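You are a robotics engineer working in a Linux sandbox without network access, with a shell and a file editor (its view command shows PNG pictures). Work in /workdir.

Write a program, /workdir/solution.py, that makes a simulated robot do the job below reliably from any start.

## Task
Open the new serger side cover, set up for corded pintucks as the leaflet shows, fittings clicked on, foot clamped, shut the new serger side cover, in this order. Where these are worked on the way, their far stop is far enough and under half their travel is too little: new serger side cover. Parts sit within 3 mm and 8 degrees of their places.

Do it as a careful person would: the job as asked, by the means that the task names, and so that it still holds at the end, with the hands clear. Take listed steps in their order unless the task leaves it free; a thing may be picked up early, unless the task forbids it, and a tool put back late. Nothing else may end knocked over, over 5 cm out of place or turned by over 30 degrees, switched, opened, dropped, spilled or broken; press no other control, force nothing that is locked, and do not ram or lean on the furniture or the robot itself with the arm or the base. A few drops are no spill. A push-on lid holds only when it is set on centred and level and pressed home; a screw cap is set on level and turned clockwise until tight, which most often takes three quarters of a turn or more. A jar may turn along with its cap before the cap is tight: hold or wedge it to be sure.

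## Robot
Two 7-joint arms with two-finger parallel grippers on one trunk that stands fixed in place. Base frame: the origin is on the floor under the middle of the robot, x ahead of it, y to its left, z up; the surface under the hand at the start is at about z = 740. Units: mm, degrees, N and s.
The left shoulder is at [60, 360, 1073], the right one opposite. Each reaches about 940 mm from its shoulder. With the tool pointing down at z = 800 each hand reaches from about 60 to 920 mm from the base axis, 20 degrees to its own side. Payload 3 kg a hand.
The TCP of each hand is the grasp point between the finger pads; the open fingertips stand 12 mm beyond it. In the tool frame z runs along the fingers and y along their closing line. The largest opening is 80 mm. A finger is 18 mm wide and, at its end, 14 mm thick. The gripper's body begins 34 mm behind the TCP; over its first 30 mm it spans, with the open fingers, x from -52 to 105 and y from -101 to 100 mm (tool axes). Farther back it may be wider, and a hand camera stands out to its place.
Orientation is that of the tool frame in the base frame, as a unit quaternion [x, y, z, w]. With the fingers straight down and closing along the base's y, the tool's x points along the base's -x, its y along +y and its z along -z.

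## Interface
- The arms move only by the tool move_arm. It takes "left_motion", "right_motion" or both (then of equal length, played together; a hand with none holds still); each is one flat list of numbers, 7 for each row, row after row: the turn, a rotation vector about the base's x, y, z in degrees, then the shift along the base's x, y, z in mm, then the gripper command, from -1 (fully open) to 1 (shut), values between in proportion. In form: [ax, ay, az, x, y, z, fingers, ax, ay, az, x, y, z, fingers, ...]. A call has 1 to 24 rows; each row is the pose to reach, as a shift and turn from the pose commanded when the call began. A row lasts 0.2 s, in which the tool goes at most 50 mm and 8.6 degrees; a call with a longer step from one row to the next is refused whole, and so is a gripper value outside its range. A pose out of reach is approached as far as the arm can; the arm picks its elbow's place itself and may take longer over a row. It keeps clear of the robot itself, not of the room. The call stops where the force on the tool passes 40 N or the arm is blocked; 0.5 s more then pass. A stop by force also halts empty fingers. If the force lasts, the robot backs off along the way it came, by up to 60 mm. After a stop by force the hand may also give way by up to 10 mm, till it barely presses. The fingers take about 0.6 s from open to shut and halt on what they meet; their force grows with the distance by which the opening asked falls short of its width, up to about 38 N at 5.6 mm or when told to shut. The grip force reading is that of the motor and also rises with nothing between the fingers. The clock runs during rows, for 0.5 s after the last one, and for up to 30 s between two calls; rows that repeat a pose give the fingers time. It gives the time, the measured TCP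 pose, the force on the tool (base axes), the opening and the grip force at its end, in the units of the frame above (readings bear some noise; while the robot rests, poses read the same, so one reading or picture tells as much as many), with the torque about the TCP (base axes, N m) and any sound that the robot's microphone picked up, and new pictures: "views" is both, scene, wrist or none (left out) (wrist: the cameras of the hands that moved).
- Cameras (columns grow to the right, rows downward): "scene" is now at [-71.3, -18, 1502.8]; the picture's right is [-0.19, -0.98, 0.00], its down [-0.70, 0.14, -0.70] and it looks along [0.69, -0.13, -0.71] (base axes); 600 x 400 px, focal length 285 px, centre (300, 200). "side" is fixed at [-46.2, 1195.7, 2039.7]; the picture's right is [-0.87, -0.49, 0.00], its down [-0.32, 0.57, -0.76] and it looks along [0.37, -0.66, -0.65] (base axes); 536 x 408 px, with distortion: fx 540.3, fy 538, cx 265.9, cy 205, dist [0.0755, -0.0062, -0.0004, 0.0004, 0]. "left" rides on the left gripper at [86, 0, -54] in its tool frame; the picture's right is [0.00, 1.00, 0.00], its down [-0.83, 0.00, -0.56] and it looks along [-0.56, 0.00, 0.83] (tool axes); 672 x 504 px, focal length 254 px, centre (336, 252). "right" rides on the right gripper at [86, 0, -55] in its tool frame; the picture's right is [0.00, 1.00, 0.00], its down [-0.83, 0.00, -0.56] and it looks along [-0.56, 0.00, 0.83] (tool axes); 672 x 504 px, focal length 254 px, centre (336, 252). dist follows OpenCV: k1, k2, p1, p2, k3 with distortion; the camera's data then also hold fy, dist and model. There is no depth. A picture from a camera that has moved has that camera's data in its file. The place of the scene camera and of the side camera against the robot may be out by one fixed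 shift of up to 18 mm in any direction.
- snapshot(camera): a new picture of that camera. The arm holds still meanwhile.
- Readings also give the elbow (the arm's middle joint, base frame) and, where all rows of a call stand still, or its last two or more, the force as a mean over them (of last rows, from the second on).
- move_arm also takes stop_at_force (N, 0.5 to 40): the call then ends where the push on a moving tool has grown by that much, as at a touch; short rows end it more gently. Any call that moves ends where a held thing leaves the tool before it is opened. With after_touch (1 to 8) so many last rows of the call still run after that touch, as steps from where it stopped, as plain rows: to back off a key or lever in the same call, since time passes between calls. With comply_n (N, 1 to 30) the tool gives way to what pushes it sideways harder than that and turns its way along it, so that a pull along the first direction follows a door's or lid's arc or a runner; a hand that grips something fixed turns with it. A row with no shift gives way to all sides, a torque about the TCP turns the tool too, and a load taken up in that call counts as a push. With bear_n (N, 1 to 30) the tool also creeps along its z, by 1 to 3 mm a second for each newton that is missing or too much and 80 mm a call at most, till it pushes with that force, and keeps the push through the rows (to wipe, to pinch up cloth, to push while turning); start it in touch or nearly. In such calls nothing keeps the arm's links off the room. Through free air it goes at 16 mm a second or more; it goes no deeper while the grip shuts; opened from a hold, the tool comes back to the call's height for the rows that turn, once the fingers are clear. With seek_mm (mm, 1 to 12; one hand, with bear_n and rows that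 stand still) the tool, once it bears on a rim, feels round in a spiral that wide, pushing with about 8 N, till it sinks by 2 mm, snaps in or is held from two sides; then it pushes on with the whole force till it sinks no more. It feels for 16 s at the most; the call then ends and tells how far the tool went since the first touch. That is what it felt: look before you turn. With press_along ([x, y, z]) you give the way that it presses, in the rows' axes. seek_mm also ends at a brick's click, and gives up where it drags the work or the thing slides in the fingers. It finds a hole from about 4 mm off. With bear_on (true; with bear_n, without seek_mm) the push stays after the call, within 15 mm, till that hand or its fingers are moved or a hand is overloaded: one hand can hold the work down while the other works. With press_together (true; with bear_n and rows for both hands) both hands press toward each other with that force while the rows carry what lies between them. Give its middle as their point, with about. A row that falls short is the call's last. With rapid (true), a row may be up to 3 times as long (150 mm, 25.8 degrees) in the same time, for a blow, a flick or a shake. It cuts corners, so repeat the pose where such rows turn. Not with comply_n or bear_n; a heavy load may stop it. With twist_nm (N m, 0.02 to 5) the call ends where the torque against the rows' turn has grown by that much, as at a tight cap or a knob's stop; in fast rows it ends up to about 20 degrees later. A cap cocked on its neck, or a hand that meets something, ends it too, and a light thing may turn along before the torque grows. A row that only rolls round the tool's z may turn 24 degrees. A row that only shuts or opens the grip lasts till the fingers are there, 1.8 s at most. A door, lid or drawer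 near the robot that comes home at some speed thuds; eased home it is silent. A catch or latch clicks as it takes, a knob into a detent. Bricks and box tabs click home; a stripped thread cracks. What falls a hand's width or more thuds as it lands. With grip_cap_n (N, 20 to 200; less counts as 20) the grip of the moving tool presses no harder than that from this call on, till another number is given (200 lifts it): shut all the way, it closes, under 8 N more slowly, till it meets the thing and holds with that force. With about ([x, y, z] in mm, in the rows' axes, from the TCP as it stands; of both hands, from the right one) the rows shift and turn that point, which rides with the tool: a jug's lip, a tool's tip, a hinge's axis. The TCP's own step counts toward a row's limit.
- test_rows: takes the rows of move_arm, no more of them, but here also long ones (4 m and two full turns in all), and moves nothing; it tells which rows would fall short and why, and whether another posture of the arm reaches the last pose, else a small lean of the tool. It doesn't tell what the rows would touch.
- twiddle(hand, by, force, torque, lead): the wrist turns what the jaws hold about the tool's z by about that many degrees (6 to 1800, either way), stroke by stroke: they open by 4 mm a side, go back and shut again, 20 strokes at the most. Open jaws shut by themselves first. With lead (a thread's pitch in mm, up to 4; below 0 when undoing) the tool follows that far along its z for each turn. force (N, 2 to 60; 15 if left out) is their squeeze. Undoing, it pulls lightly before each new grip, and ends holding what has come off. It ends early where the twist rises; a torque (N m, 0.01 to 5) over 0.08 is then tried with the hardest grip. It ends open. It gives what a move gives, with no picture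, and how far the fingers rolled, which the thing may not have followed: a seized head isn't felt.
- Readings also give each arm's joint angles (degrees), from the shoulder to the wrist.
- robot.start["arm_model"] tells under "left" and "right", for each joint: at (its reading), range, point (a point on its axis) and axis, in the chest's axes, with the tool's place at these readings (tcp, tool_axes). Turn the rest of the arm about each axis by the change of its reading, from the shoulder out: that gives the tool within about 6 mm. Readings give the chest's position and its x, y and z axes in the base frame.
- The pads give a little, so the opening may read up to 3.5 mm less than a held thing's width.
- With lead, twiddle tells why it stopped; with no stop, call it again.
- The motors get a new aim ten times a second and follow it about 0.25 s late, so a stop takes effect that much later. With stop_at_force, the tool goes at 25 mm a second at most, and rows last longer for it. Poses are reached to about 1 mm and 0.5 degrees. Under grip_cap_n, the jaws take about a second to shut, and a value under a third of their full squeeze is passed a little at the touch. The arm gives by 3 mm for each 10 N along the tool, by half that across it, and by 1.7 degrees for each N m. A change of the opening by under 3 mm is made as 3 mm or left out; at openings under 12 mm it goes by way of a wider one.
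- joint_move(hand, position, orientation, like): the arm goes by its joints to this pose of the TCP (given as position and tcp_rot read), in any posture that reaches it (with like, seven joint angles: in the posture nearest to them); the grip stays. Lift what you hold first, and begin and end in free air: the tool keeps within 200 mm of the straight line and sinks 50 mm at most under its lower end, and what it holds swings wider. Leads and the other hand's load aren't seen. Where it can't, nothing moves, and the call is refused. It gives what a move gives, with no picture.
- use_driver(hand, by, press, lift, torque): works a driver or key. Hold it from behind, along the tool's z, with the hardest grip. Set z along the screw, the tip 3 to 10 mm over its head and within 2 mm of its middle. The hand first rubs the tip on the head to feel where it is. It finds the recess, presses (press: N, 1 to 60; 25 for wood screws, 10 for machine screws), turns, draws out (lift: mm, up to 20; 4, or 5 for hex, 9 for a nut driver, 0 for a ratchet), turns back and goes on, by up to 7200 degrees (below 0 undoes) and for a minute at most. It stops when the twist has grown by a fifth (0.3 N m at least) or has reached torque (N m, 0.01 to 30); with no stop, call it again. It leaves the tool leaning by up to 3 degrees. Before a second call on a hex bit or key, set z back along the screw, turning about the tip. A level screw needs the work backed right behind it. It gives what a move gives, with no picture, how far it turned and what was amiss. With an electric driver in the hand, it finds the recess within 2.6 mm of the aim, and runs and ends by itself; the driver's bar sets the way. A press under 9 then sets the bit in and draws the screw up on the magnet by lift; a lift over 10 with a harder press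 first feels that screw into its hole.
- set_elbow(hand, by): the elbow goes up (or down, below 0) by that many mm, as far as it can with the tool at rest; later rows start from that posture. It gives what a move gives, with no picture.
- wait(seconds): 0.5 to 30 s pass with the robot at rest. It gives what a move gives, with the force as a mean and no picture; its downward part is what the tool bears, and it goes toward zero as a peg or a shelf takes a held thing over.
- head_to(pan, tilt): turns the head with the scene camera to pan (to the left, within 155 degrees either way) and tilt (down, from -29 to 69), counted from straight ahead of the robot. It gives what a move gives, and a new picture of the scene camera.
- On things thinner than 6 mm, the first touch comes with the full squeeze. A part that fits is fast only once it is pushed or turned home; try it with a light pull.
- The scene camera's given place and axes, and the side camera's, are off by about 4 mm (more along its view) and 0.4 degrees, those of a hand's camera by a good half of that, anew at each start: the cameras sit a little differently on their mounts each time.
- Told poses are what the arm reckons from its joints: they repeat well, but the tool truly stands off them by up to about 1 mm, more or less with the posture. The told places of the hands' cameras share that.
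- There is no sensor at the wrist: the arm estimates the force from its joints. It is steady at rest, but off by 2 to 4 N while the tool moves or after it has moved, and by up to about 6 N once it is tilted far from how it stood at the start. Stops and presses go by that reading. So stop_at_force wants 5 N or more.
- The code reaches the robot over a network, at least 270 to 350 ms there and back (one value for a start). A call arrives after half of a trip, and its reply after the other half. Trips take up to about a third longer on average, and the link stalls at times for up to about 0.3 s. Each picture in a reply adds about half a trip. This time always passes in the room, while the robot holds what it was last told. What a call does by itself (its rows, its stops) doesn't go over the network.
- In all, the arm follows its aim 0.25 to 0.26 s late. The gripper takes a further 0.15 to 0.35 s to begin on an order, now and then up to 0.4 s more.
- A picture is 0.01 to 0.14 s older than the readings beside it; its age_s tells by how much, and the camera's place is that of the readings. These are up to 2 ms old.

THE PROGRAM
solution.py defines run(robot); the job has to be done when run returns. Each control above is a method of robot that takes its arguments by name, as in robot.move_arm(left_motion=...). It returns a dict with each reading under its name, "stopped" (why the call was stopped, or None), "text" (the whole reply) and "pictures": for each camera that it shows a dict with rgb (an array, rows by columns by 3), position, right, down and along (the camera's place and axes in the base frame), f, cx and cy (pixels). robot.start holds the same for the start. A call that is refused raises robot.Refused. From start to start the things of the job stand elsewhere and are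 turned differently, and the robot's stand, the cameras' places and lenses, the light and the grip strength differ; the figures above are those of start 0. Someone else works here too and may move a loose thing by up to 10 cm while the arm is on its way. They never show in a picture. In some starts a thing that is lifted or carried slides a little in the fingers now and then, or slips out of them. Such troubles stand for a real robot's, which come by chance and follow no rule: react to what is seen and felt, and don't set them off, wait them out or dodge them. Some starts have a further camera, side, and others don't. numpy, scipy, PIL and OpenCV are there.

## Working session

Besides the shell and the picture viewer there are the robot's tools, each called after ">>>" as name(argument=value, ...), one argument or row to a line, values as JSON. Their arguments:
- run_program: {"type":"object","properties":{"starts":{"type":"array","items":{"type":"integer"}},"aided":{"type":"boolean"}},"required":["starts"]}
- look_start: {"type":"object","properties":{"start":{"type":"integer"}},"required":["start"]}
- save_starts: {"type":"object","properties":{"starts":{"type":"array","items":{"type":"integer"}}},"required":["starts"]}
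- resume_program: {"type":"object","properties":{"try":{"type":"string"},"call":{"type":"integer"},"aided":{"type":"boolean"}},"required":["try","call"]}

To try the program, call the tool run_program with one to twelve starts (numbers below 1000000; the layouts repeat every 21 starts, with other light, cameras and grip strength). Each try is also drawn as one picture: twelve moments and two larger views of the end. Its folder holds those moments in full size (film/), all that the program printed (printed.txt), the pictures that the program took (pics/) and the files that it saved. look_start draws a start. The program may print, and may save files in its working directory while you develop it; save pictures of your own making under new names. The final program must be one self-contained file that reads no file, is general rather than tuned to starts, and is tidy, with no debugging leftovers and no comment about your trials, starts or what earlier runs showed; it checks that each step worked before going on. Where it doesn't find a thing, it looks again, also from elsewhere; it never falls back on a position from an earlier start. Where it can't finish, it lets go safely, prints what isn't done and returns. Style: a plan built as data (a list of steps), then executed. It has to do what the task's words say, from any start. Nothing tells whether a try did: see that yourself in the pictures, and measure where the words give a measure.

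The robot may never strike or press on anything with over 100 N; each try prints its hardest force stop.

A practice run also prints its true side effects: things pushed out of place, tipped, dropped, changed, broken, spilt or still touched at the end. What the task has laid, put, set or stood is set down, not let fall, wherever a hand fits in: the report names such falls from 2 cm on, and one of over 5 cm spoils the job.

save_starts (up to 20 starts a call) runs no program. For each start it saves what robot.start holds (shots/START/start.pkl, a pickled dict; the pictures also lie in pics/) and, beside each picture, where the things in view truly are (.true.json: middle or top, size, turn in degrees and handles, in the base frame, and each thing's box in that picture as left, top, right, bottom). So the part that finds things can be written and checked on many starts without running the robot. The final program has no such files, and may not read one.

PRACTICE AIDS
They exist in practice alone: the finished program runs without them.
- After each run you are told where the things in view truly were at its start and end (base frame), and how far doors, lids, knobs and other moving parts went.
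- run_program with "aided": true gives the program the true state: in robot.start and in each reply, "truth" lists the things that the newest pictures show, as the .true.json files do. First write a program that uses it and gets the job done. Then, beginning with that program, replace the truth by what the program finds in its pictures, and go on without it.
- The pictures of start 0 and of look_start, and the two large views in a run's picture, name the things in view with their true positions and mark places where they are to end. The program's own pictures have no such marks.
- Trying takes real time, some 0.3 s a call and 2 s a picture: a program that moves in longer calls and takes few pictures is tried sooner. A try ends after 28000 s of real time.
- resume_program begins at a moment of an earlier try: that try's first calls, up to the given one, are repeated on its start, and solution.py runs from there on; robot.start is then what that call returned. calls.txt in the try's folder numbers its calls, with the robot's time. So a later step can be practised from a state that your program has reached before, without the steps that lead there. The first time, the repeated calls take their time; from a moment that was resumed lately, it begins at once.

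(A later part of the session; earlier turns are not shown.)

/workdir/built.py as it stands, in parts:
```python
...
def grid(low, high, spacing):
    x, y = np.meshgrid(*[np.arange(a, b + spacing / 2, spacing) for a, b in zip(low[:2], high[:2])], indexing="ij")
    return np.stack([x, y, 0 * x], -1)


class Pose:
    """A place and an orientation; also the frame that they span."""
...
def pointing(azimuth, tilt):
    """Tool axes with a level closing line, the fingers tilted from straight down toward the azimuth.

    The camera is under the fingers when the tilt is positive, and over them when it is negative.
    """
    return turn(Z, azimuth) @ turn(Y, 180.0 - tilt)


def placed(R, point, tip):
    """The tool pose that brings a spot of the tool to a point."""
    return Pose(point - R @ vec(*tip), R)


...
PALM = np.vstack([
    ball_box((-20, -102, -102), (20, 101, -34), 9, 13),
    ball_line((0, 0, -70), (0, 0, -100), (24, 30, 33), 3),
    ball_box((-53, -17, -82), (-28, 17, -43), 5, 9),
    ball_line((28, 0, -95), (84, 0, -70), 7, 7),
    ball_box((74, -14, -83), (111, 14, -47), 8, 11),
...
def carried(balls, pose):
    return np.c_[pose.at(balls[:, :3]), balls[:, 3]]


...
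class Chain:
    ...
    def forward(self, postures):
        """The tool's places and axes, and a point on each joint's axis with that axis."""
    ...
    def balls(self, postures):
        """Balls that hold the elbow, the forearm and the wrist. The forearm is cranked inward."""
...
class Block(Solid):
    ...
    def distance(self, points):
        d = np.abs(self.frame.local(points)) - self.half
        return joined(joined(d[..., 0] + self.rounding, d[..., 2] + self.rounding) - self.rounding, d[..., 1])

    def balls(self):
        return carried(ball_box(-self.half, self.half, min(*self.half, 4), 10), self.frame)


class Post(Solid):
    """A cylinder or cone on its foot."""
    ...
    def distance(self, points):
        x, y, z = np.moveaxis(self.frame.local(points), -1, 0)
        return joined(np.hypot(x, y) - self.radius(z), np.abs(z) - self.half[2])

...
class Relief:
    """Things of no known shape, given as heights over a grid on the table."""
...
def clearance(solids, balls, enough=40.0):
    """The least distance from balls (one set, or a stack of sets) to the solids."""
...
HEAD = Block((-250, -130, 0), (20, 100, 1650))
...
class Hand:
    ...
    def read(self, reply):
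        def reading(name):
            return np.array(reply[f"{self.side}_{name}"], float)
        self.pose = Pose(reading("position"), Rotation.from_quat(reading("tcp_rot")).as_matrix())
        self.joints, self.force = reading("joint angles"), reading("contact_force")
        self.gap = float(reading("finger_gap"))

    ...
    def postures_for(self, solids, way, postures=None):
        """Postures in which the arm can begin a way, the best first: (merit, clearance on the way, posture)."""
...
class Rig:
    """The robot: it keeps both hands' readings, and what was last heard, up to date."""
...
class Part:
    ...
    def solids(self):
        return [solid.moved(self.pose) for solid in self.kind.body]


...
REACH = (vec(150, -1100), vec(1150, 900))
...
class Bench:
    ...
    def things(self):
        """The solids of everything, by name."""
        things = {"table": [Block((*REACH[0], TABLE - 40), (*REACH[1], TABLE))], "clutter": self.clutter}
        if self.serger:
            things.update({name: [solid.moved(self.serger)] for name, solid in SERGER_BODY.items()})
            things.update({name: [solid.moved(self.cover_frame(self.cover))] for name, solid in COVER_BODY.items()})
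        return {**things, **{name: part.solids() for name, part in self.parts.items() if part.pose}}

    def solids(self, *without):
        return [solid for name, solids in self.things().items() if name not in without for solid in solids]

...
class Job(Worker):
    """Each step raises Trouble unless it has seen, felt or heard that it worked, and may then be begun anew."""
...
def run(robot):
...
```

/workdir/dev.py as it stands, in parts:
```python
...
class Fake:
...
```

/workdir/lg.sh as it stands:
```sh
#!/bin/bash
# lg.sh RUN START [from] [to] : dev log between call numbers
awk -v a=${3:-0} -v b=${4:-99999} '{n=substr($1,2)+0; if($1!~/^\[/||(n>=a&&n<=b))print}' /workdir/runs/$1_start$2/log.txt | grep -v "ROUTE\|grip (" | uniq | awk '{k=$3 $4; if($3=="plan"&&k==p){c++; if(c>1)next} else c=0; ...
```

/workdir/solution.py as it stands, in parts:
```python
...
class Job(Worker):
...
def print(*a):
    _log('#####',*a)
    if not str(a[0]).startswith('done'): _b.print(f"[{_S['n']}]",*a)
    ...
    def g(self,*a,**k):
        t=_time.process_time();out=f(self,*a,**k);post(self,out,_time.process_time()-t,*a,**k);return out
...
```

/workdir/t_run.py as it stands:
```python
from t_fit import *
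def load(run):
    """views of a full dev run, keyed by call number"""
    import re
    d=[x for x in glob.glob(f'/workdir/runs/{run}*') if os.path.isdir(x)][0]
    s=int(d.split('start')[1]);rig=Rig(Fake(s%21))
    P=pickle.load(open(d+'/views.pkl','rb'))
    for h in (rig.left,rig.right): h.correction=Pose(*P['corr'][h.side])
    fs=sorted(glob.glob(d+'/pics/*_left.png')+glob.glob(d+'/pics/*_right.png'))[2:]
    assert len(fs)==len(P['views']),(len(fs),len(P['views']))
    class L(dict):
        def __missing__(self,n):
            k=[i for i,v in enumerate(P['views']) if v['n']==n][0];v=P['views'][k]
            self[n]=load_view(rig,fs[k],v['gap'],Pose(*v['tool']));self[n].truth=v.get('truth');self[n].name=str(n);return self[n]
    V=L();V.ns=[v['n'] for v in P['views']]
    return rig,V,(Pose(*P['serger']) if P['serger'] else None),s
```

```bash
cd /workdir && N=30 ./lg.sh 041 12 20 60; echo; grep -n "trouble" runs/041_start15/log.txt | head -3; grep -n "trouble" runs/041_start19/log.txt | head -3; grep -n "trouble" runs/041_start14/log.txt | head -4
```

```text
[20 t38]   look right [379.6, -189.4, 1199.9] az -5 tilt 22 gap 80.1
[23 t44]   look right [659.6, -379.8, 1220.0] az -30 tilt -20 gap 80.1
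[25 t48]   look right [559.8, -750.1, 1200.2] az -20 tilt 10 gap 80.1
[28 t53]   look right [619.8, -620.4, 1200.1] az 60 tilt 10 gap 80.1
[30 t56]   look right [699.9, -500.1, 1199.7] az 105 tilt -8 gap 80.1
[30 t56]   serger ([467.4, 20.6, 0.0], 20.08)
[30 t56]   find guide True [67.0, 75.9, 756.0] yaw -139.5 lean 0.0 5.4s
[30 t56]   find foot True [102.7, 112.9, 760.0] yaw -138.9 lean 0.0 1.5s
[30 t56]   find reel True [-96.4, -258.5, 740.0] yaw -20.1 lean 0.0 1.2s
[30 t56]   find cap True [-177.7, -425.7, 740.0] yaw -20.1 lean 0.0 0.6s
[30 t56]   find bar True [153.6, -444.3, 750.1] yaw 1.3 lean 0.5 5.3s
[30 t56]   find holder 1 True [-106.8, -475.9, 740.0] yaw -20.1 lean 0.0 1.1s
[30 t56]   find holder 2 True [-32.1, -535.4, 740.0] yaw -20.1 lean 0.0 1.1s
[30 t56]   find holder 3 True [-139.1, -361.9, 740.0] yaw -20.1 lean 0.0 1.1s
[30 t56]   find orange cone True [73.0, -526.2, 740.0] yaw -20.1 lean 0.0 0.7s
[30 t56]   find yellow cone True [-39.4, -649.3, 740.0] yaw -20.1 lean 0.0 0.8s
[30 t56]   find blue cone True [9.7, -409.8, 740.0] yaw -20.1 lean 0.0 0.8s
[30 t56] ##### done: look the table over
[32 t87]   plan left [99.9, 63.9, 831.0] az 0 tilt 0 None 0.0s [-9.0, -38.0, 4.0, 128.0, 2.0, 90.0, -6.0]
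[32 t87]   plan left [80.5, 71.0, 837.5] az 0 tilt 15 None 0.0s [-9.0, -38.0, 4.0, 128.0, 2.0, 90.0, -6.0]
[32 t87] ##### trouble: lay the foot ready on the needle plate: no way to look at the guide
[32 t87]   plan left [99.9, 63.9, 831.0] az 0 tilt 0 None 0.0s [-9.0, -38.0, 4.0, 128.0, 2.0, 90.0, -6.0]
[32 t87]   plan left [80.5, 71.0, 837.5] az 0 tilt 15 None 0.0s [-9.0, -38.0, 4.0, 128.0, 2.0, 90.0, -6.0]
[32 t87] ##### trouble: lay the foot ready on the needle plate: no way to look at the guide
[32 t87]   plan left [99.9, 63.9, 831.0] az 0 tilt 0 None 0.0s [-9.0, -38.0, 4.0, 128.0, 2.0, 90.0, -6.0]
[32 t87]   plan left [80.5, 71.0, 837.5] az 0 tilt 15 None 0.0s [-9.0, -38.0, 4.0, 128.0, 2.0, 90.0, -6.0]
[32 t87] ##### trouble: lay the foot ready on the needle plate: no way to look at the guide
[32 t87]   plan left [99.9, 63.9, 831.0] az 0 tilt 0 None 0.0s [-9.0, -38.0, 4.0, 128.0, 2.0, 90.0, -6.0]
[32 t87]   plan left [80.5, 71.0, 837.5] az 0 tilt 15 None 0.0s [-9.0, -38.0, 4.0, 128.0, 2.0, 90.0, -6.0]
[32 t87] ##### trouble: lay the foot ready on the needle plate: no way to look at the guide

291:[448 t908] ##### trouble: turn the bar's long arm to the left: the bar isn't where it was
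307:[481 t970] ##### trouble: turn the bar's long arm to the left: the bar isn't to be seen
322:[513 t1047] ##### trouble: turn the bar's long arm to the left: the bar isn't to be seen
123:[211 t442] ##### trouble: put a cone holder on the middle pin: the right hand was stopped: right hand out of reach, approached as far as the arm can: row 3 (row 3: the arm would meet the robot's body; short by 8.0 mm and 0.0 degrees)
129:[215 t447] ##### trouble: put a cone holder on the middle pin: the right hand was stopped: right hand out of reach, approached as far as the arm can: row 2 (row 2: the arm would meet the robot's body; short by 10.0 mm and 0.0 degrees)
135:[219 t452] ##### trouble: put a cone holder on the middle pin: the right hand was stopped: right hand out of reach, approached as far as the arm can: row 2 (row 2: the arm would meet the robot's body; short by 10.0 mm and 0.0 degrees)
207:[325 t668] ##### trouble: put the blue cone on the right pin: the blue cone has slipped out of the fingers
223:[358 t726] ##### trouble: put the blue cone on the right pin: no hand can bring the blue cone to its place
224:[358 t726] ##### trouble: put the blue cone on the right pin: no hand can bring the blue cone to its place
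225:[358 t726] ##### trouble: put the blue cone on the right pin: no hand can bring the blue cone to its place
```

```bash
cd /workdir && head -c 900 runs/041_start12/calls.txt; echo; cat t_choose.py | head -40; cat t_fit.py | head -40
```

```text
1 2.9 s joint_move
2 4.9 s joint_move
3 7.1 s joint_move
4 8.1 s move_arm
5 10.7 s joint_move
6 11.8 s move_arm
7 14.6 s joint_move
8 16.1 s joint_move
9 17.1 s move_arm
10 20.6 s joint_move
11 23.6 s joint_move
12 24.7 s move_arm
13 26.7 s joint_move
14 27.7 s move_arm
15 30.4 s joint_move
16 32.3 s joint_move
17 33.7 s joint_move
18 34.7 s move_arm
19 37.0 s joint_move
20 38.1 s move_arm
21 41.1 s joint_move
22 42.9 s joint_move
23 44.0 s move_arm
24 46.6 s joint_move
25 47.7 s move_arm
26 50.4 s joint_move
27 51.7 s joint_move
28 52.8 s move_arm
29 54.6 s joint_move
30 55.7 s move_arm
31 84.9 s joint_move
32 86.9 s joint_move

from t_fit import *
import time,built
def bench_of(s):
    b=Bench();b.serger=true_frame(s);n={'holder':0,'cone':0}
    f=f'v/bench_{s}.pkl'
    if os.path.exists(f): o=pickle.load(open(f,'rb'));b.clutter,b.bare=o.clutter,o.bare;T=[(k,p.pose) for k,p in o.parts.items() if 'cone' in k]
    else:
        b.bare=np.full(grid(*REACH,10).shape[:2],100.);b.bare[:int((b.serger.p[0]-165-REACH[0][0])/10)+3]=0;T=None
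    for k,p in truth(s):
        if k=='holder': n[k]+=1;k=f'holder {n[k]}'
        if k=='cone': n[k]+=1;k=('orange','yellow','blue')[n[k]-1]+' cone'
        b.parts[k].pose=p
        if k=='stand': b.parts['bar'].pose=p.shifted(10*Z)
    for k,p in T or []: b.parts[k].pose=p
    return b
H=('holder 1','holder 2','holder 3')
JOBS=[(H,1,DECK),(H,0,DECK),(H,2,DECK),(('yellow cone',),1,DECK+4),(('orange cone',),0,DECK+4),(('blue cone',),2,DECK+4),(('reel',),3,DECK),(('cap',),3,DECK+36),(('bar',),None,None)]
if __name__=='__main__':
  for s in map(int,sys.argv[1:]):
    rig=Rig(Fake(s));b=bench_of(s);b.cover=55;line=[];t0=time.time()
    for names,pin,h in JOBS:
      for rep in range(5):
        parts=[b.parts[n] for n in names if b.parts[n].loose]
        tgt=b.seat(pin,h) if h else Spot(b.serger@level(*MAST,MAST_TOP-35),('mast',),47)
        try: part,legs=Chooser(b,(rig.right,rig.left)).next_move(parts,tgt)
        except Trouble as t: line.append(f'!!{names[0][:3]}{pin}');part=parts[0];legs=[]
        if legs: line.append(f"{'ASIDE-'*(part not in parts)}{part.name[:3]}{pin if h else ''}:"+'+'.join(f"{a.hand.side[0].upper()}{tilt_of(a.pose.R):.0f}({a.score:.0f}{'s'*(len(a.loaded)>1)},{c.score:.0f}){'^%d'%c.spot.short if c.spot.short else ''}" for a,c in legs).replace('(12,12)',''))
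        if part in parts: part.pose,part.loose=tgt.pose,False;break
        part.pose=legs[-1][1].spot.pose
    print(s,' '.join(line),f'{time.time()-t0:.0f}s',flush=True)
from t_cache import *
SHAPES={'holder':HOLDER.shape,'reel':REEL.shape,'cap':CAP.shape,'foot':FOOT.shape,'guide':GUIDE.shape,'stand':STAND.shape,**{c:cone_kind(c).shape for c in ('orange','yellow','blue')}}
def overlay(v,shape,pose,half=40,s=4,gain=1.0,found=True):
    c=v.project(pose.at(np.vstack([p for _,p in shape.pieces] or [shape.edges.reshape(-1,3)]))).mean(0).round().astype(int)
    M=np.array([[s,0,-(c[0]-half)*s],[0,s,-(c[1]-half)*s]],float)
    im=cv2.warpAffine(np.uint8(np.clip(v.raw/v.white*220*gain,0,255)),M,(2*half*s,2*half*s),flags=cv2.INTER_CUBIC)
    for col,spots,n in shape.outline(v,pose):
        px=v.project(pose.at(spots))
        if not len(px): continue
        off,clear=edges_near(v,col,px,n,2)
        for p,o,k in zip(px,off,clear):
            q=M@np.r_[p,1];cv2.circle(im,tuple(int(round(x)) for x in q),1 if s>3 else 0,(0,255,0) if k and abs(o)<1.2 else (255,0,255),-1)
    cv2.putText(im,getattr(v,'name',''),(2,10),0,0.35,(255,255,0))
    return im
KIND={'cone holder':'holder','cord reel':'reel','reel cap':'cap','corded tuck foot':'foot','pintuck guide':'guide'}
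def truth(s,vs=None):
    out=[]
    for t in things(s):
        if t['name'] in KIND: out.append((KIND[t['name']],level(*t['centre'][:2],t['foot_top_z'][0],t['yaw'])))
        if t['name']=='thread bar':
            B=level(*t['centre'][:2],740,t['yaw']+180);out.append(('stand',Pose(B.at((-40,-6.5,0)),B.R)))
        if t['name']=='serger cone':
            p=level(*t['centre'][:2],740)
            k=max(('orange','yellow','blue'),key=lambda c:sum(v.tinted(c,p.at((0,0,50))) for v in vs)) if vs else 'cone'
            out.append((k,p))
    return out
if __name__=='__main__':
    import time
    for run in RUNS:
        rig,vs,s=cached(run);line=[]
        for k,p in sorted(truth(s,vs),key=lambda t:t[0]):
            o=k in('foot','guide','stand')
            q,sh=fit(vs,SHAPES[k],p.shifted(vec(3,-3,0)),(10,10,0,0,0,10*o))
            d=q.p-p.p;line.append(f"{k[:3]}({d[0]:.1f},{d[1]:.1f}{f',{wrapped(q.yaw-p.yaw):.0f}' if o else ''}){support(sh)*100:.0f}")
        print(s,' '.join(line))
```

```bash
cd /workdir && N=40 ./lg.sh 041 15 425 452; echo; N=16 W=230 ./lg.sh 041 19 196 216
```

```text
[425 t864]   look right [152.9, -496.0, 965.1] az -105 tilt -75 gap 26.2
[427 t866]   look right [187.4, -466.3, 924.6] az -105 tilt -75 gap 26.2
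[427 t866]   measure approach bar True [263.0, -482.9, 750.3] yaw -54.2 lean 0.7 by [0.5, -1.0, 0.3] [0.67]
[427 t866]   measure approach bar True [262.8, -482.9, 750.2] yaw -49.0 lean 0.6 by [-0.2, -0.1, -0.0] [0.76, 0.66]
[428 t870]   touch short 0.4 [220.8, -439.7, 925.3]
[433 t879]   look right [37.5, -292.4, 1338.0] az 105 tilt 75 gap 7.4
[433 t879]   SLID in hand [-0.7, -0.0, -0.7] [0.0, 0.0, 0.0]
[436 t886]   call move_arm right [36.6, -293.0, 1283.5] F [0.4, 5.0, 4.3] gap 7.4 [] stopped in row 13 (right hand): the force on the tool changed by as much as was asked; the 
[437 t887]   call move_arm right [36.5, -292.9, 1283.4] F [1.3, 4.5, 5.5] gap 7.4 [] stopped in row 3 (right hand): the force on the tool changed by as much as was asked; the  
[437 t887]   touch short 7.1 [36.5, -292.9, 1283.4]
[437 t887]   set_down height 0.1
[440 t892]   look right [44.1, -336.9, 1283.8] az 52 tilt 22 gap 26.5
[440 t892]   measure confirm bar True [98.4, -278.9, 1110.0] yaw 5.6 lean 0.3 by [0.4, 0.0, 1.0] [0.82]
[440 t892] ##### done: stand the thread bar in the mast
[440 t892]   fixed bar right grasp [-65.0, 0.0, 174.0] [1.0, -0.0, 0.0] to [98.0, -278.8, 1109.0] yaw 90.0 lean 0.0 [12.0, 11.0] 0s
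[445 t904]   look right [-56.4, -294.0, 1324.0] az 58 tilt 122 gap 26.5
[448 t908]   look right [-10.5, -289.2, 1285.0] az 58 tilt 122 gap 26.5
[448 t908]   measure approach bar False [98.4, -278.9, 1110.0] yaw 5.6 lean 0.3 by [0.0, 0.0, 0.0] [0.53]
[448 t908] ##### trouble: turn the bar's long arm to the left: the bar isn't where it was

[196 t409]   JOINTS right 4 [-70.0, 67.0, 85.0, 167.0, -134.0, 64.0, 96.0] -> [-75.0, 91.0, 82.0, 171.0, -137.0, 81.0, 79.0] model [-72.0, 68.0, 90.0, 168.0, -129.0, 64.0, 93.0]
[200 t416]   call move_arm right [-75.0, -69.7, 880.1] F [2.5, -4.4, -0.3] gap 0.0 [] stopped in row 8 (right hand): the force on the tool changed by as much as was asked; the  
[201 t418]   call move_arm right [-75.1, -69.6, 880.1] F [2.7, -4.5, -0.3] gap 0.0 [] stopped in row 4 (right hand): the force on the tool changed by as much as was asked; the  
[201 t418]   touch short 5.1 [-75.1, -69.6, 880.1]
[204 t422]   call move_arm right [-74.9, -69.6, 878.4] F [5.0, 0.2, 17.0] gap 0.0 ['heard: snap']  
[205 t423]   press True [-75.2, -69.8, 878.8]
[207 t425]   call move_arm right [-74.5, -70.7, 888.0] F [2.1, -0.7, -0.8] gap 0.0 [] right hand out of reach, approached as far as the arm can: row 2 (row 2: the arm would mee 
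[207 t425] ##### done: click the guide into its pocket
[207 t425]   move holder 2 [('right', 10, 55, 12, [[0.0, 0.0, 160.0]], 165, 12, 'pin 1', 0.0)] 2s
[208 t430]   plan right [-155.0, -380.6, 933.4] az 55 tilt 10 None 2.7s [-73.0, 83.0, 83.0, 169.0, -136.0, 75.0, 84.0]
[208 t430]   plan right [-155.0, -380.6, 928.4] az 55 tilt 10 None 2.3s [-73.0, 83.0, 83.0, 169.0, -136.0, 75.0, 84.0]
[209 t430]   REFUSED joint_move was refused: it found no way there; nothing moved [372.0, -122.0, 888.0] [-73.0, 83.0, 83.0, 169.0, -136.0, 75.0, 84.0] [390.0, -191.0, 957.0] [-98.0, 52.0, 116.0, 169.0, -96.0, 49.0, 69.0]
[210 t430]   REFUSED joint_move was refused: it found no way there; nothing moved [372.0, -122.0, 888.0] [-73.0, 83.0, 83.0, 169.0, -136.0, 75.0, 84.0] [342.0, -122.0, 918.0] [-78.0, 54.0, 104.0, 171.0, -119.0, 54.0, 100.0]
[211 t442]   call move_arm right [-88.6, -66.0, 893.3] F [2.6, -1.7, -0.7] gap 38.1 [] right hand out of reach, approached as far as the arm can: row 3 (row 3: the arm would mee 
[211 t442] ##### trouble: put a cone holder on the middle pin: the right hand was stopped: right hand out of reach, approached as far as the arm can: row 3 (row 3: the arm would meet the robot's body; short by 8.0 mm and 0.0 degre
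[211 t442]   move holder 2 [('right', 10, 55, 12, [[0.0, 0.0, 160.0]], 165, 12, 'pin 1', 0.0)] 2s
```

```bash
cd /workdir && grep -H "robot's body\|would meet" runs/0[34]*_start*/log.txt | grep -v "#####" | sed 's/runs.//; s/.log.txt//' | awk '{print $1,$4,$5,$6,$7,$8}' | head -20; N=40 W=200 ./lg.sh 041 19 165 197; grep -H "REFUSED joint_move" runs/04*_start*/log.txt | sed 's/runs.//; s/.log.txt//; s/joint_move was refused: //' | cut -c1-220 | head -20
```

```text
[176 t370]   look right [-115.2, -70.0, 924.9] az 20 tilt 0 gap 79.7
[176 t370]   plate [1.0, -0.0, -0.4] yaw -0.1 lean 0.0
[176 t370]   at plate foot [-30.0, -70.6, 855.4] -88.4
[176 t370] ##### done: try the foot with a light pull
[178 t373]   look right [-115.2, -70.0, 924.9] az 20 tilt 0 gap 79.7
[178 t373]   plate [1.0, -0.0, -0.4] yaw -0.1 lean 0.0
[178 t373]   at plate guide [-115.7, -118.4, 855.4] -41.3
[187 t392]   JOINTS right 4 [-79.0, 37.0, 75.0, 156.0, -144.0, -5.0, 66.0] -> [-78.0, 40.0, 72.0, 157.0, -140.0, -2.0, 58.0] model [-77.0, 39.0, 73.0, 156.0, -146.0, -3.0, 66.0]
[188 t394]   call move_arm right [-113.3, -121.9, 875.9] F [2.4, -1.5, -0.2] gap 14.3 [] stopped in row 8 (right hand): the force on the tool changed by as much as was asked; the  
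[188 t394]   touch short 4.0 [-113.3, -121.9, 875.9]
[191 t401]   JOINTS right 11 [-78.0, 41.0, 71.0, 157.0, -140.0, -2.0, 57.0] -> [-71.0, 67.0, 86.0, 167.0, -133.0, 63.0, 95.0] model [-70.0, 60.0, 88.0, 167.0, -131.0, 59.0, 99.0]
[194 t405]   call move_arm right [-75.7, -70.4, 871.9] F [2.4, -1.2, -1.7] gap 9.7 [] stopped in row 5 (right hand): the force on the tool changed by as much as was asked; the  
[194 t405]   touch short 4.9 [-75.7, -70.4, 871.9]
[194 t405]   set_down height 1.8
[196 t409]   JOINTS right 4 [-70.0, 67.0, 85.0, 167.0, -134.0, 64.0, 96.0] -> [-75.0, 91.0, 82.0, 171.0, -137.0, 81.0, 79.0] model [-72.0, 68.0, 90.0, 168.0, -129.0, 64.0, 93.0]
040_start4:[229 t454]   REFUSED it found no way there; nothing moved [422.0, -72.0, 905.0] [-59.0, 66.0, 89.0, 156.0, -125.0, 64.0, 93.0] [353.0, -127.0, 906.0] [-58.0, 39.0, 106.0, 163.0, -96.0, 73.0, 81.0]
040_start5:[74 t156]   REFUSED it found no way there; nothing moved [635.0, 336.0, 1074.0] [-110.0, 6.0, 108.0, 126.0, 29.0, 42.0, -77.0] [571.0, 159.0, 1045.0] [-51.0, -1.0, 73.0, 124.0, -1.0, 52.0, -21.0]
040_start5:[75 t156]   REFUSED it found no way there; nothing moved [635.0, 336.0, 1074.0] [-110.0, 6.0, 108.0, 126.0, 29.0, 42.0, -77.0] [587.0, 184.0, 1051.0] [-63.0, 2.0, 81.0, 122.0, 1.0, 53.0, -28.0]
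040_start5:[77 t159]   REFUSED it found no way there; nothing moved [603.0, 211.0, 1066.0] [-75.0, 6.0, 89.0, 121.0, 4.0, 53.0, -35.0] [517.0, 91.0, 1075.0] [-15.0, -10.0, 48.0, 129.0, -8.0, 51.0, 1.0]
040_start5:[78 t159]   REFUSED it found no way there; nothing moved [603.0, 211.0, 1066.0] [-75.0, 6.0, 89.0, 121.0, 4.0, 53.0, -35.0] [536.0, 113.0, 1058.0] [-27.0, -7.0, 56.0, 127.0, -6.0, 51.0, -6.0]
040_start8:[46 t104]   REFUSED it found no way there; nothing moved [547.0, 172.0, 1093.0] [117.0, 10.0, -92.0, 115.0, -11.0, 74.0, 53.0] [387.0, 26.0, 1137.0] [100.0, -27.0, -39.0, 133.0, -49.0, 73.0, 102.0]
040_start8:[47 t104]   REFUSED it found no way there; nothing moved [547.0, 172.0, 1093.0] [117.0, 10.0, -92.0, 115.0, -11.0, 74.0, 53.0] [387.0, 26.0, 1253.0] [101.0, -28.0, -34.0, 118.0, -45.0, 87.0, 94.0]
040_start8:[48 t104]   REFUSED it found no way there; nothing moved [547.0, 172.0, 1093.0] [117.0, 10.0, -92.0, 115.0, -11.0, 74.0, 53.0] [412.0, 26.0, 1240.0] [104.0, -22.0, -41.0, 113.0, -40.0, 89.0, 86.0]
040_start8:[50 t107]   REFUSED it found no way there; nothing moved [529.0, 140.0, 1089.0] [119.0, 11.0, -90.0, 115.0, -10.0, 75.0, 54.0] [387.0, 26.0, 1156.0] [101.0, -28.0, -38.0, 131.0, -48.0, 76.0, 100.0]
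040_start8:[51 t107]   REFUSED it found no way there; nothing moved [529.0, 140.0, 1089.0] [119.0, 11.0, -90.0, 115.0, -10.0, 75.0, 54.0] [387.0, 26.0, 1272.0] [102.0, -27.0, -33.0, 115.0, -45.0, 90.0, 93.0]
040_start8:[52 t107]   REFUSED it found no way there; nothing moved [529.0, 140.0, 1089.0] [119.0, 11.0, -90.0, 115.0, -10.0, 75.0, 54.0] [418.0, 27.0, 1228.0] [104.0, -21.0, -43.0, 113.0, -39.0, 89.0, 85.0]
040_start8:[54 t110]   REFUSED it found no way there; nothing moved [509.0, 109.0, 1096.0] [126.0, 11.0, -94.0, 115.0, -10.0, 76.0, 55.0] [393.0, 25.0, 1278.0] [102.0, -26.0, -35.0, 112.0, -43.0, 91.0, 90.0]
040_start8:[55 t110]   REFUSED it found no way there; nothing moved [509.0, 109.0, 1096.0] [126.0, 11.0, -94.0, 115.0, -10.0, 76.0, 55.0] [430.0, 31.0, 1205.0] [105.0, -19.0, -47.0, 113.0, -37.0, 88.0, 82.0]
040_start8:[56 t110]   REFUSED it found no way there; nothing moved [509.0, 109.0, 1096.0] [126.0, 11.0, -94.0, 115.0, -10.0, 76.0, 55.0] [463.0, 53.0, 1147.0] [108.0, -12.0, -59.0, 114.0, -31.0, 84.0, 75.0]
040_start8:[58 t113]   REFUSED it found no way there; nothing moved [489.0, 81.0, 1113.0] [136.0, 15.0, -101.0, 115.0, -7.0, 76.0, 54.0] [418.0, 27.0, 1228.0] [104.0, -21.0, -43.0, 113.0, -39.0, 89.0, 85.0]
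040_start8:[59 t113]   REFUSED it found no way there; nothing moved [489.0, 81.0, 1113.0] [136.0, 15.0, -101.0, 115.0, -7.0, 76.0, 54.0] [452.0, 44.0, 1165.0] [107.0, -14.0, -55.0, 113.0, -33.0, 85.0, 78.0]
040_start8:[60 t113]   REFUSED it found no way there; nothing moved [489.0, 81.0, 1113.0] [136.0, 15.0, -101.0, 115.0, -7.0, 76.0, 54.0] [484.0, 75.0, 1118.0] [111.0, -7.0, -67.0, 114.0, -26.0, 82.0, 70.0]
040_start8:[62 t116]   REFUSED it found no way there; nothing moved [468.0, 58.0, 1140.0] [145.0, 20.0, -109.0, 115.0, -3.0, 76.0, 53.0] [435.0, 34.0, 1194.0] [106.0, -17.0, -49.0, 113.0, -36.0, 87.0, 81.0]
040_start8:[100 t194]   REFUSED it found no way there; nothing moved [534.0, 80.0, 1260.0] [25.0, -20.0, -1.0, 127.0, 56.0, 44.0, -44.0] [485.0, -37.0, 1083.0] [56.0, -1.0, -3.0, 126.0, 115.0, -5.0, -87.0]
040_start8:[102 t196]   REFUSED it found no way there; nothing moved [520.0, -30.0, 1136.0] [46.0, -5.0, 1.0, 127.0, 102.0, 5.0, -77.0] [368.0, -6.0, 986.0] [68.0, 7.0, -4.0, 126.0, 139.0, -30.0, -104.0]
```

```bash
cd /workdir && python -c "
import pickle,json
s=pickle.load(open('shots/19/start.pkl','rb'))
m=s['arm_model']['right']
for k,v in m.items(): print(k,v)
print(s['chest position'])
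print([k for k in s])
"
```

```text
at [3.23, -35.43, -3.99, 131.02, -2.33, 84.28, 0.21]
range [[-164.0, 164.0], [-99.0, 99.0], [-164.0, 164.0], [6.0, 174.0], [-164.0, 164.0], [-33.0, 179.0], [-209.0, 119.0]]
point [[60.0, -360.0, 0.0], [60.0, -360.0, 0.0], [-122.9, -370.3, 257.5], [-55.6, -372.3, 305.2], [334.7, -374.2, 349.4], [334.7, -374.2, 349.4], [422.8, -373.9, 242.5]]
axis [[0.0, 0.0, 1.0], [-0.0564, 0.9984, 0.0], [-0.5787, -0.0327, 0.8149], [0.0003, 0.9992, 0.0403], [0.9951, 0.0036, -0.0985], [-0.0037, 1.0, -0.0002], [0.0012, -0.0002, -1.0]]
slides [False, False, False, False, False, False, False]
tcp [422.9, -373.9, 142.5]
tool_axes [[-1.0, 0.0, -0.0012], [0.0, 1.0, -0.0002], [0.0012, -0.0002, -1.0]]
[0.0, -0.0, 1073.0]
['stopped', 'text', 'time', 'left_position', 'left_tcp_rot', 'left_contact_force', 'left_moment', 'left_finger_gap', 'left_grip_force', 'left_joint angles', 'left_elbow', 'right_position', 'right_tcp_rot', 'right_contact_force', 'right_moment', 'right_finger_gap', 'right_grip_force', 'right_joint angles', 'right_elbow', 'chest position', 'chest axes', 'head pan, tilt', 'pictures', 'arm_model']
```

View /workdir/start0/pics/000_side.png

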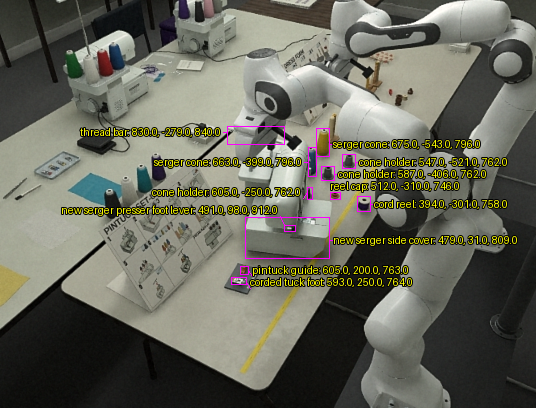

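```bash
cd /workdir && export OMP_NUM_THREADS=1 && cat > t_tmp.py <<'E'
from dev import *
rig=Rig(Fake(19));h=rig.right
for q in [(-73,83,83,169,-136,75,84),(-75,91,82,171,-137,81,79),(-71,67,86,167,-133,63,95),(-70,67,85,167,-134,64,96),(-59,66,89,156,-125,64,93),(-78,40,72,157,-140,-2,58),(-1,-14,-3,156,-1,38,-58)]:
    q=np.array(q,float);p,R,pts,ax=h.chain.forward(q)
    b=np.vstack([h.chain.balls(q)[:7],carried(PALM,Pose(p,R))])
    sh=h.chain.points[0]
    col=Post((sh[0],sh[1],740),333,1)
    d=col.distance(b[:,:3])-b[:,3]
    print(q,'tcp',p.round(),'elbow',pts[3].round(),'wrist',pts[5].round(),'wrist-shoulder',np.linalg.norm(pts[5]-sh).round(),'col',d.min().round(),d.argmin(),'head',clearance([HEAD],h.chain.balls(q),300.).round())
E
python t_tmp.py; grep -h "serger (" runs/04[01]_start*/log.txt | cut -d' ' -f5-9 | tr '\n' ' '
```

```text
[ -73.   83.   83.  169. -136.   75.   84.] tcp [ 375. -122.  886.] elbow [ 231. -637. 1101.] wrist [ 273. -252. 1039.] wrist-shoulder 241.0 col 115.0 3 head 183.0
[ -75.   91.   82.  171. -137.   81.   79.] tcp [ 368. -123.  894.] elbow [ 221. -644. 1056.] wrist [ 261. -253. 1043.] wrist-shoulder 230.0 col 104.0 3 head 169.0
[ -71.   67.   86.  167. -133.   63.   95.] tcp [ 377. -125.  879.] elbow [ 234. -610. 1191.] wrist [ 286. -251. 1041.] wrist-shoulder 252.0 col 129.0 3 head 204.0
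[ -70.   67.   85.  167. -134.   64.   96.] tcp [ 375. -125.  873.] elbow [ 238. -608. 1190.] wrist [ 284. -249. 1038.] wrist-shoulder 252.0 col 129.0 3 head 203.0
[ -59.   66.   89.  156. -125.   64.   93.] tcp [422. -73. 906.] elbow [ 280. -565. 1200.] wrist [ 330. -199. 1067.] wrist-shoulder 314.0 col 185.0 4 head 219.0
[ -78.   40.   72.  157. -140.   -2.   58.] tcp [ 354. -184.  877.] elbow [ 183. -561. 1299.] wrist [ 362. -367. 1008.] wrist-shoulder 309.0 col 191.0 3 head 300.0
[ -1. -14.  -3. 156.  -1.  38. -58.] tcp [ 452. -386.  941.] elbow [  64. -364. 1400.] wrist [ 364. -382. 1148.] wrist-shoulder 314.0 col 243.0 5 head 124.0
serger ([468.9, 19.3, 0.0], 19.78) serger ([467.2, 120.5, 0.0], 20.09) serger ([516.9, -29.9, 0.0], 20.09) serger ([518.0, 70.3, 0.0], 19.99) serger ([467.8, 119.4, 0.0], 19.96) serger ([517.3, 169.7, 0.0], 20.04) serger ([468.1, 20.0, 0.0], 20.04) serger ([517.8, 70.7, 0.0], 20.08) serger ([467.4, 20.6, 0.0], 20.08) serger ([617.4, 170.5, 0.0], 20.09) serger ([517.2, 170.9, 0.0], 20.05) serger ([517.4, 171.2, 0.0], 20.16) serger ([467.6, 119.9, 0.0], 20.07) serger ([618.3, -30.2, 0.0], 19.96) serger ([517.7, 169.1, 0.0], 20.06) serger ([418.1, -30.1, 0.0], 20.02) serger ([518.0, 70.8, 0.0], 20.09) 
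```

```bash
cd /workdir
cat > t_state.py <<'E'
"""job=state('041_start12',30): offline job from a saved state"""
import sys,os,glob
sys.path.insert(0,'/workdir');os.chdir('/workdir')
from t_run import *
import built,pickle,zlib,base64
def state(run,n):
    s=int(run.split('start')[1]);st=pickle.loads(zlib.decompress(base64.b64decode(open(f'runs/{run}/state_{n}.b64').read())))
    j=Job(Fake(s%21))
    def un(x):
        if type(x) is tuple and x and type(x[0]) is str and x[0] in('POSE','PART','HAND'): return Pose(*x[1:]) if x[0]=='POSE' else j.parts[x[1]] if x[0]=='PART' else getattr(j,x[1])
        if isinstance(x,dict): return {k:un(v) for k,v in x.items()}
        if type(x) in (list,tuple): return type(x)(un(v) for v in x)
        return x
    vars(j.bench).update(un(st['bench']));j.bench.bare=None if st['bare'] is None else st['bare']*1.0
    if len(st['heights']): j.bench.clutter=[Relief(grid(*REACH,10),st['heights']*1.0)];j.bench.clutter[0].heights=st['heights']
    for k,v in st['parts'].items(): vars(j.parts[k]).update(un(v))
    for h in (j.left,j.right):
        h.correction=un(st['hands'][h.side]['correction']);h.pose=h.aim=h.home;h.joints=h.rest
    return j
def worst(b,balls,*without):
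    return sorted((round(float(clearance(v,balls,60.)),1),k) for k,v in b.things().items() if k not in without and v)[:3]
E
cat > t_tmp.py <<'E'
from t_state import *
j=state('041_start12',30);b=j.bench;h=j.left;g=j.parts['guide']
for d in (75,120):
  for az in (0,-45,-90,45,90):
    for t in (0,15,30,-30):
        P=placed(pointing(az,t),g.pose.p,(35,0,d))
        w=worst(b,carried(h.balls(),P))
        print(d,az,t,w[:2],len(h.postures_for(b.solids(),[P])) if w[0][0]>2 else '')
E
export OMP_NUM_THREADS=1; python t_tmp.py
```

```text
75 0 0 [(-25.4, 'face'), (-14.1, 'head')] 
75 0 15 [(-37.6, 'head'), (-37.4, 'face')] 
75 0 30 [(-30.5, 'face'), (-14.7, 'head')] 
75 0 -30 [(-12.3, 'cover back'), (-12.3, 'cover wall')] 
75 -45 0 [(-35.6, 'face'), (-33.8, 'head')] 
75 -45 15 [(-16.2, 'lever'), (-10.0, 'face')] 
75 -45 30 [(2.2, 'lever'), (21.8, 'face')] 88
75 -45 -30 [(-13.9, 'cover top'), (-13.7, 'cover wall')] 
75 -90 0 [(-34.0, 'head'), (-33.3, 'face')] 
75 -90 15 [(-6.1, 'face'), (0.3, 'head')] 
75 -90 30 [(26.1, 'face'), (36.4, 'head')] 76
75 -90 -30 [(-90.4, 'head'), (-46.7, 'face')] 
75 45 0 [(-8.1, 'lever'), (2.8, 'face')] 
75 45 15 [(-14.9, 'head'), (-12.2, 'face')] 
75 45 30 [(-44.2, 'face'), (-41.4, 'head')] 
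75 45 -30 [(27.1, 'foot'), (34.2, 'face')] 75
75 90 0 [(-11.0, 'face'), (6.0, 'head')] 
75 90 15 [(-29.4, 'head'), (-22.9, 'face')] 
75 90 30 [(-77.3, 'head'), (-54.4, 'face')] 
75 90 -30 [(28.7, 'foot'), (40.7, 'face')] 87
120 0 0 [(-26.4, 'head'), (-25.4, 'face')] 
120 0 15 [(-48.9, 'head'), (-43.4, 'face')] 
120 0 30 [(-33.1, 'face'), (-21.4, 'head')] 
120 0 -30 [(-4.1, 'cover wall'), (-2.4, 'cover back')] 
120 -45 0 [(-45.0, 'head'), (-40.0, 'face')] 
120 -45 15 [(-7.5, 'lever'), (-5.3, 'face')] 
120 -45 30 [(21.9, 'lever'), (34.5, 'face')] 87
120 -45 -30 [(-29.1, 'head'), (-12.8, 'face')] 
120 -90 0 [(-36.7, 'face'), (-36.7, 'head')] 
120 -90 15 [(1.3, 'face'), (1.3, 'head')] 
120 -90 30 [(47.9, 'face'), (48.1, 'head')] 78
120 -90 -30 [(-90.6, 'head'), (-42.2, 'face')] 
120 45 0 [(2.0, 'lever'), (2.8, 'face')] 
120 45 15 [(-22.4, 'head'), (-18.4, 'face')] 
120 45 30 [(-49.9, 'head'), (-42.4, 'face')] 
120 45 -30 [(46.8, 'clutter'), (47.8, 'face')] 74
120 90 0 [(-29.0, 'face'), (-29.0, 'head')] 
120 90 15 [(-37.8, 'face'), (-30.4, 'head')] 
120 90 30 [(-62.9, 'head'), (-52.9, 'face')] 
120 90 -30 [(60.0, 'bar'), (60.0, 'bed')] 62
```

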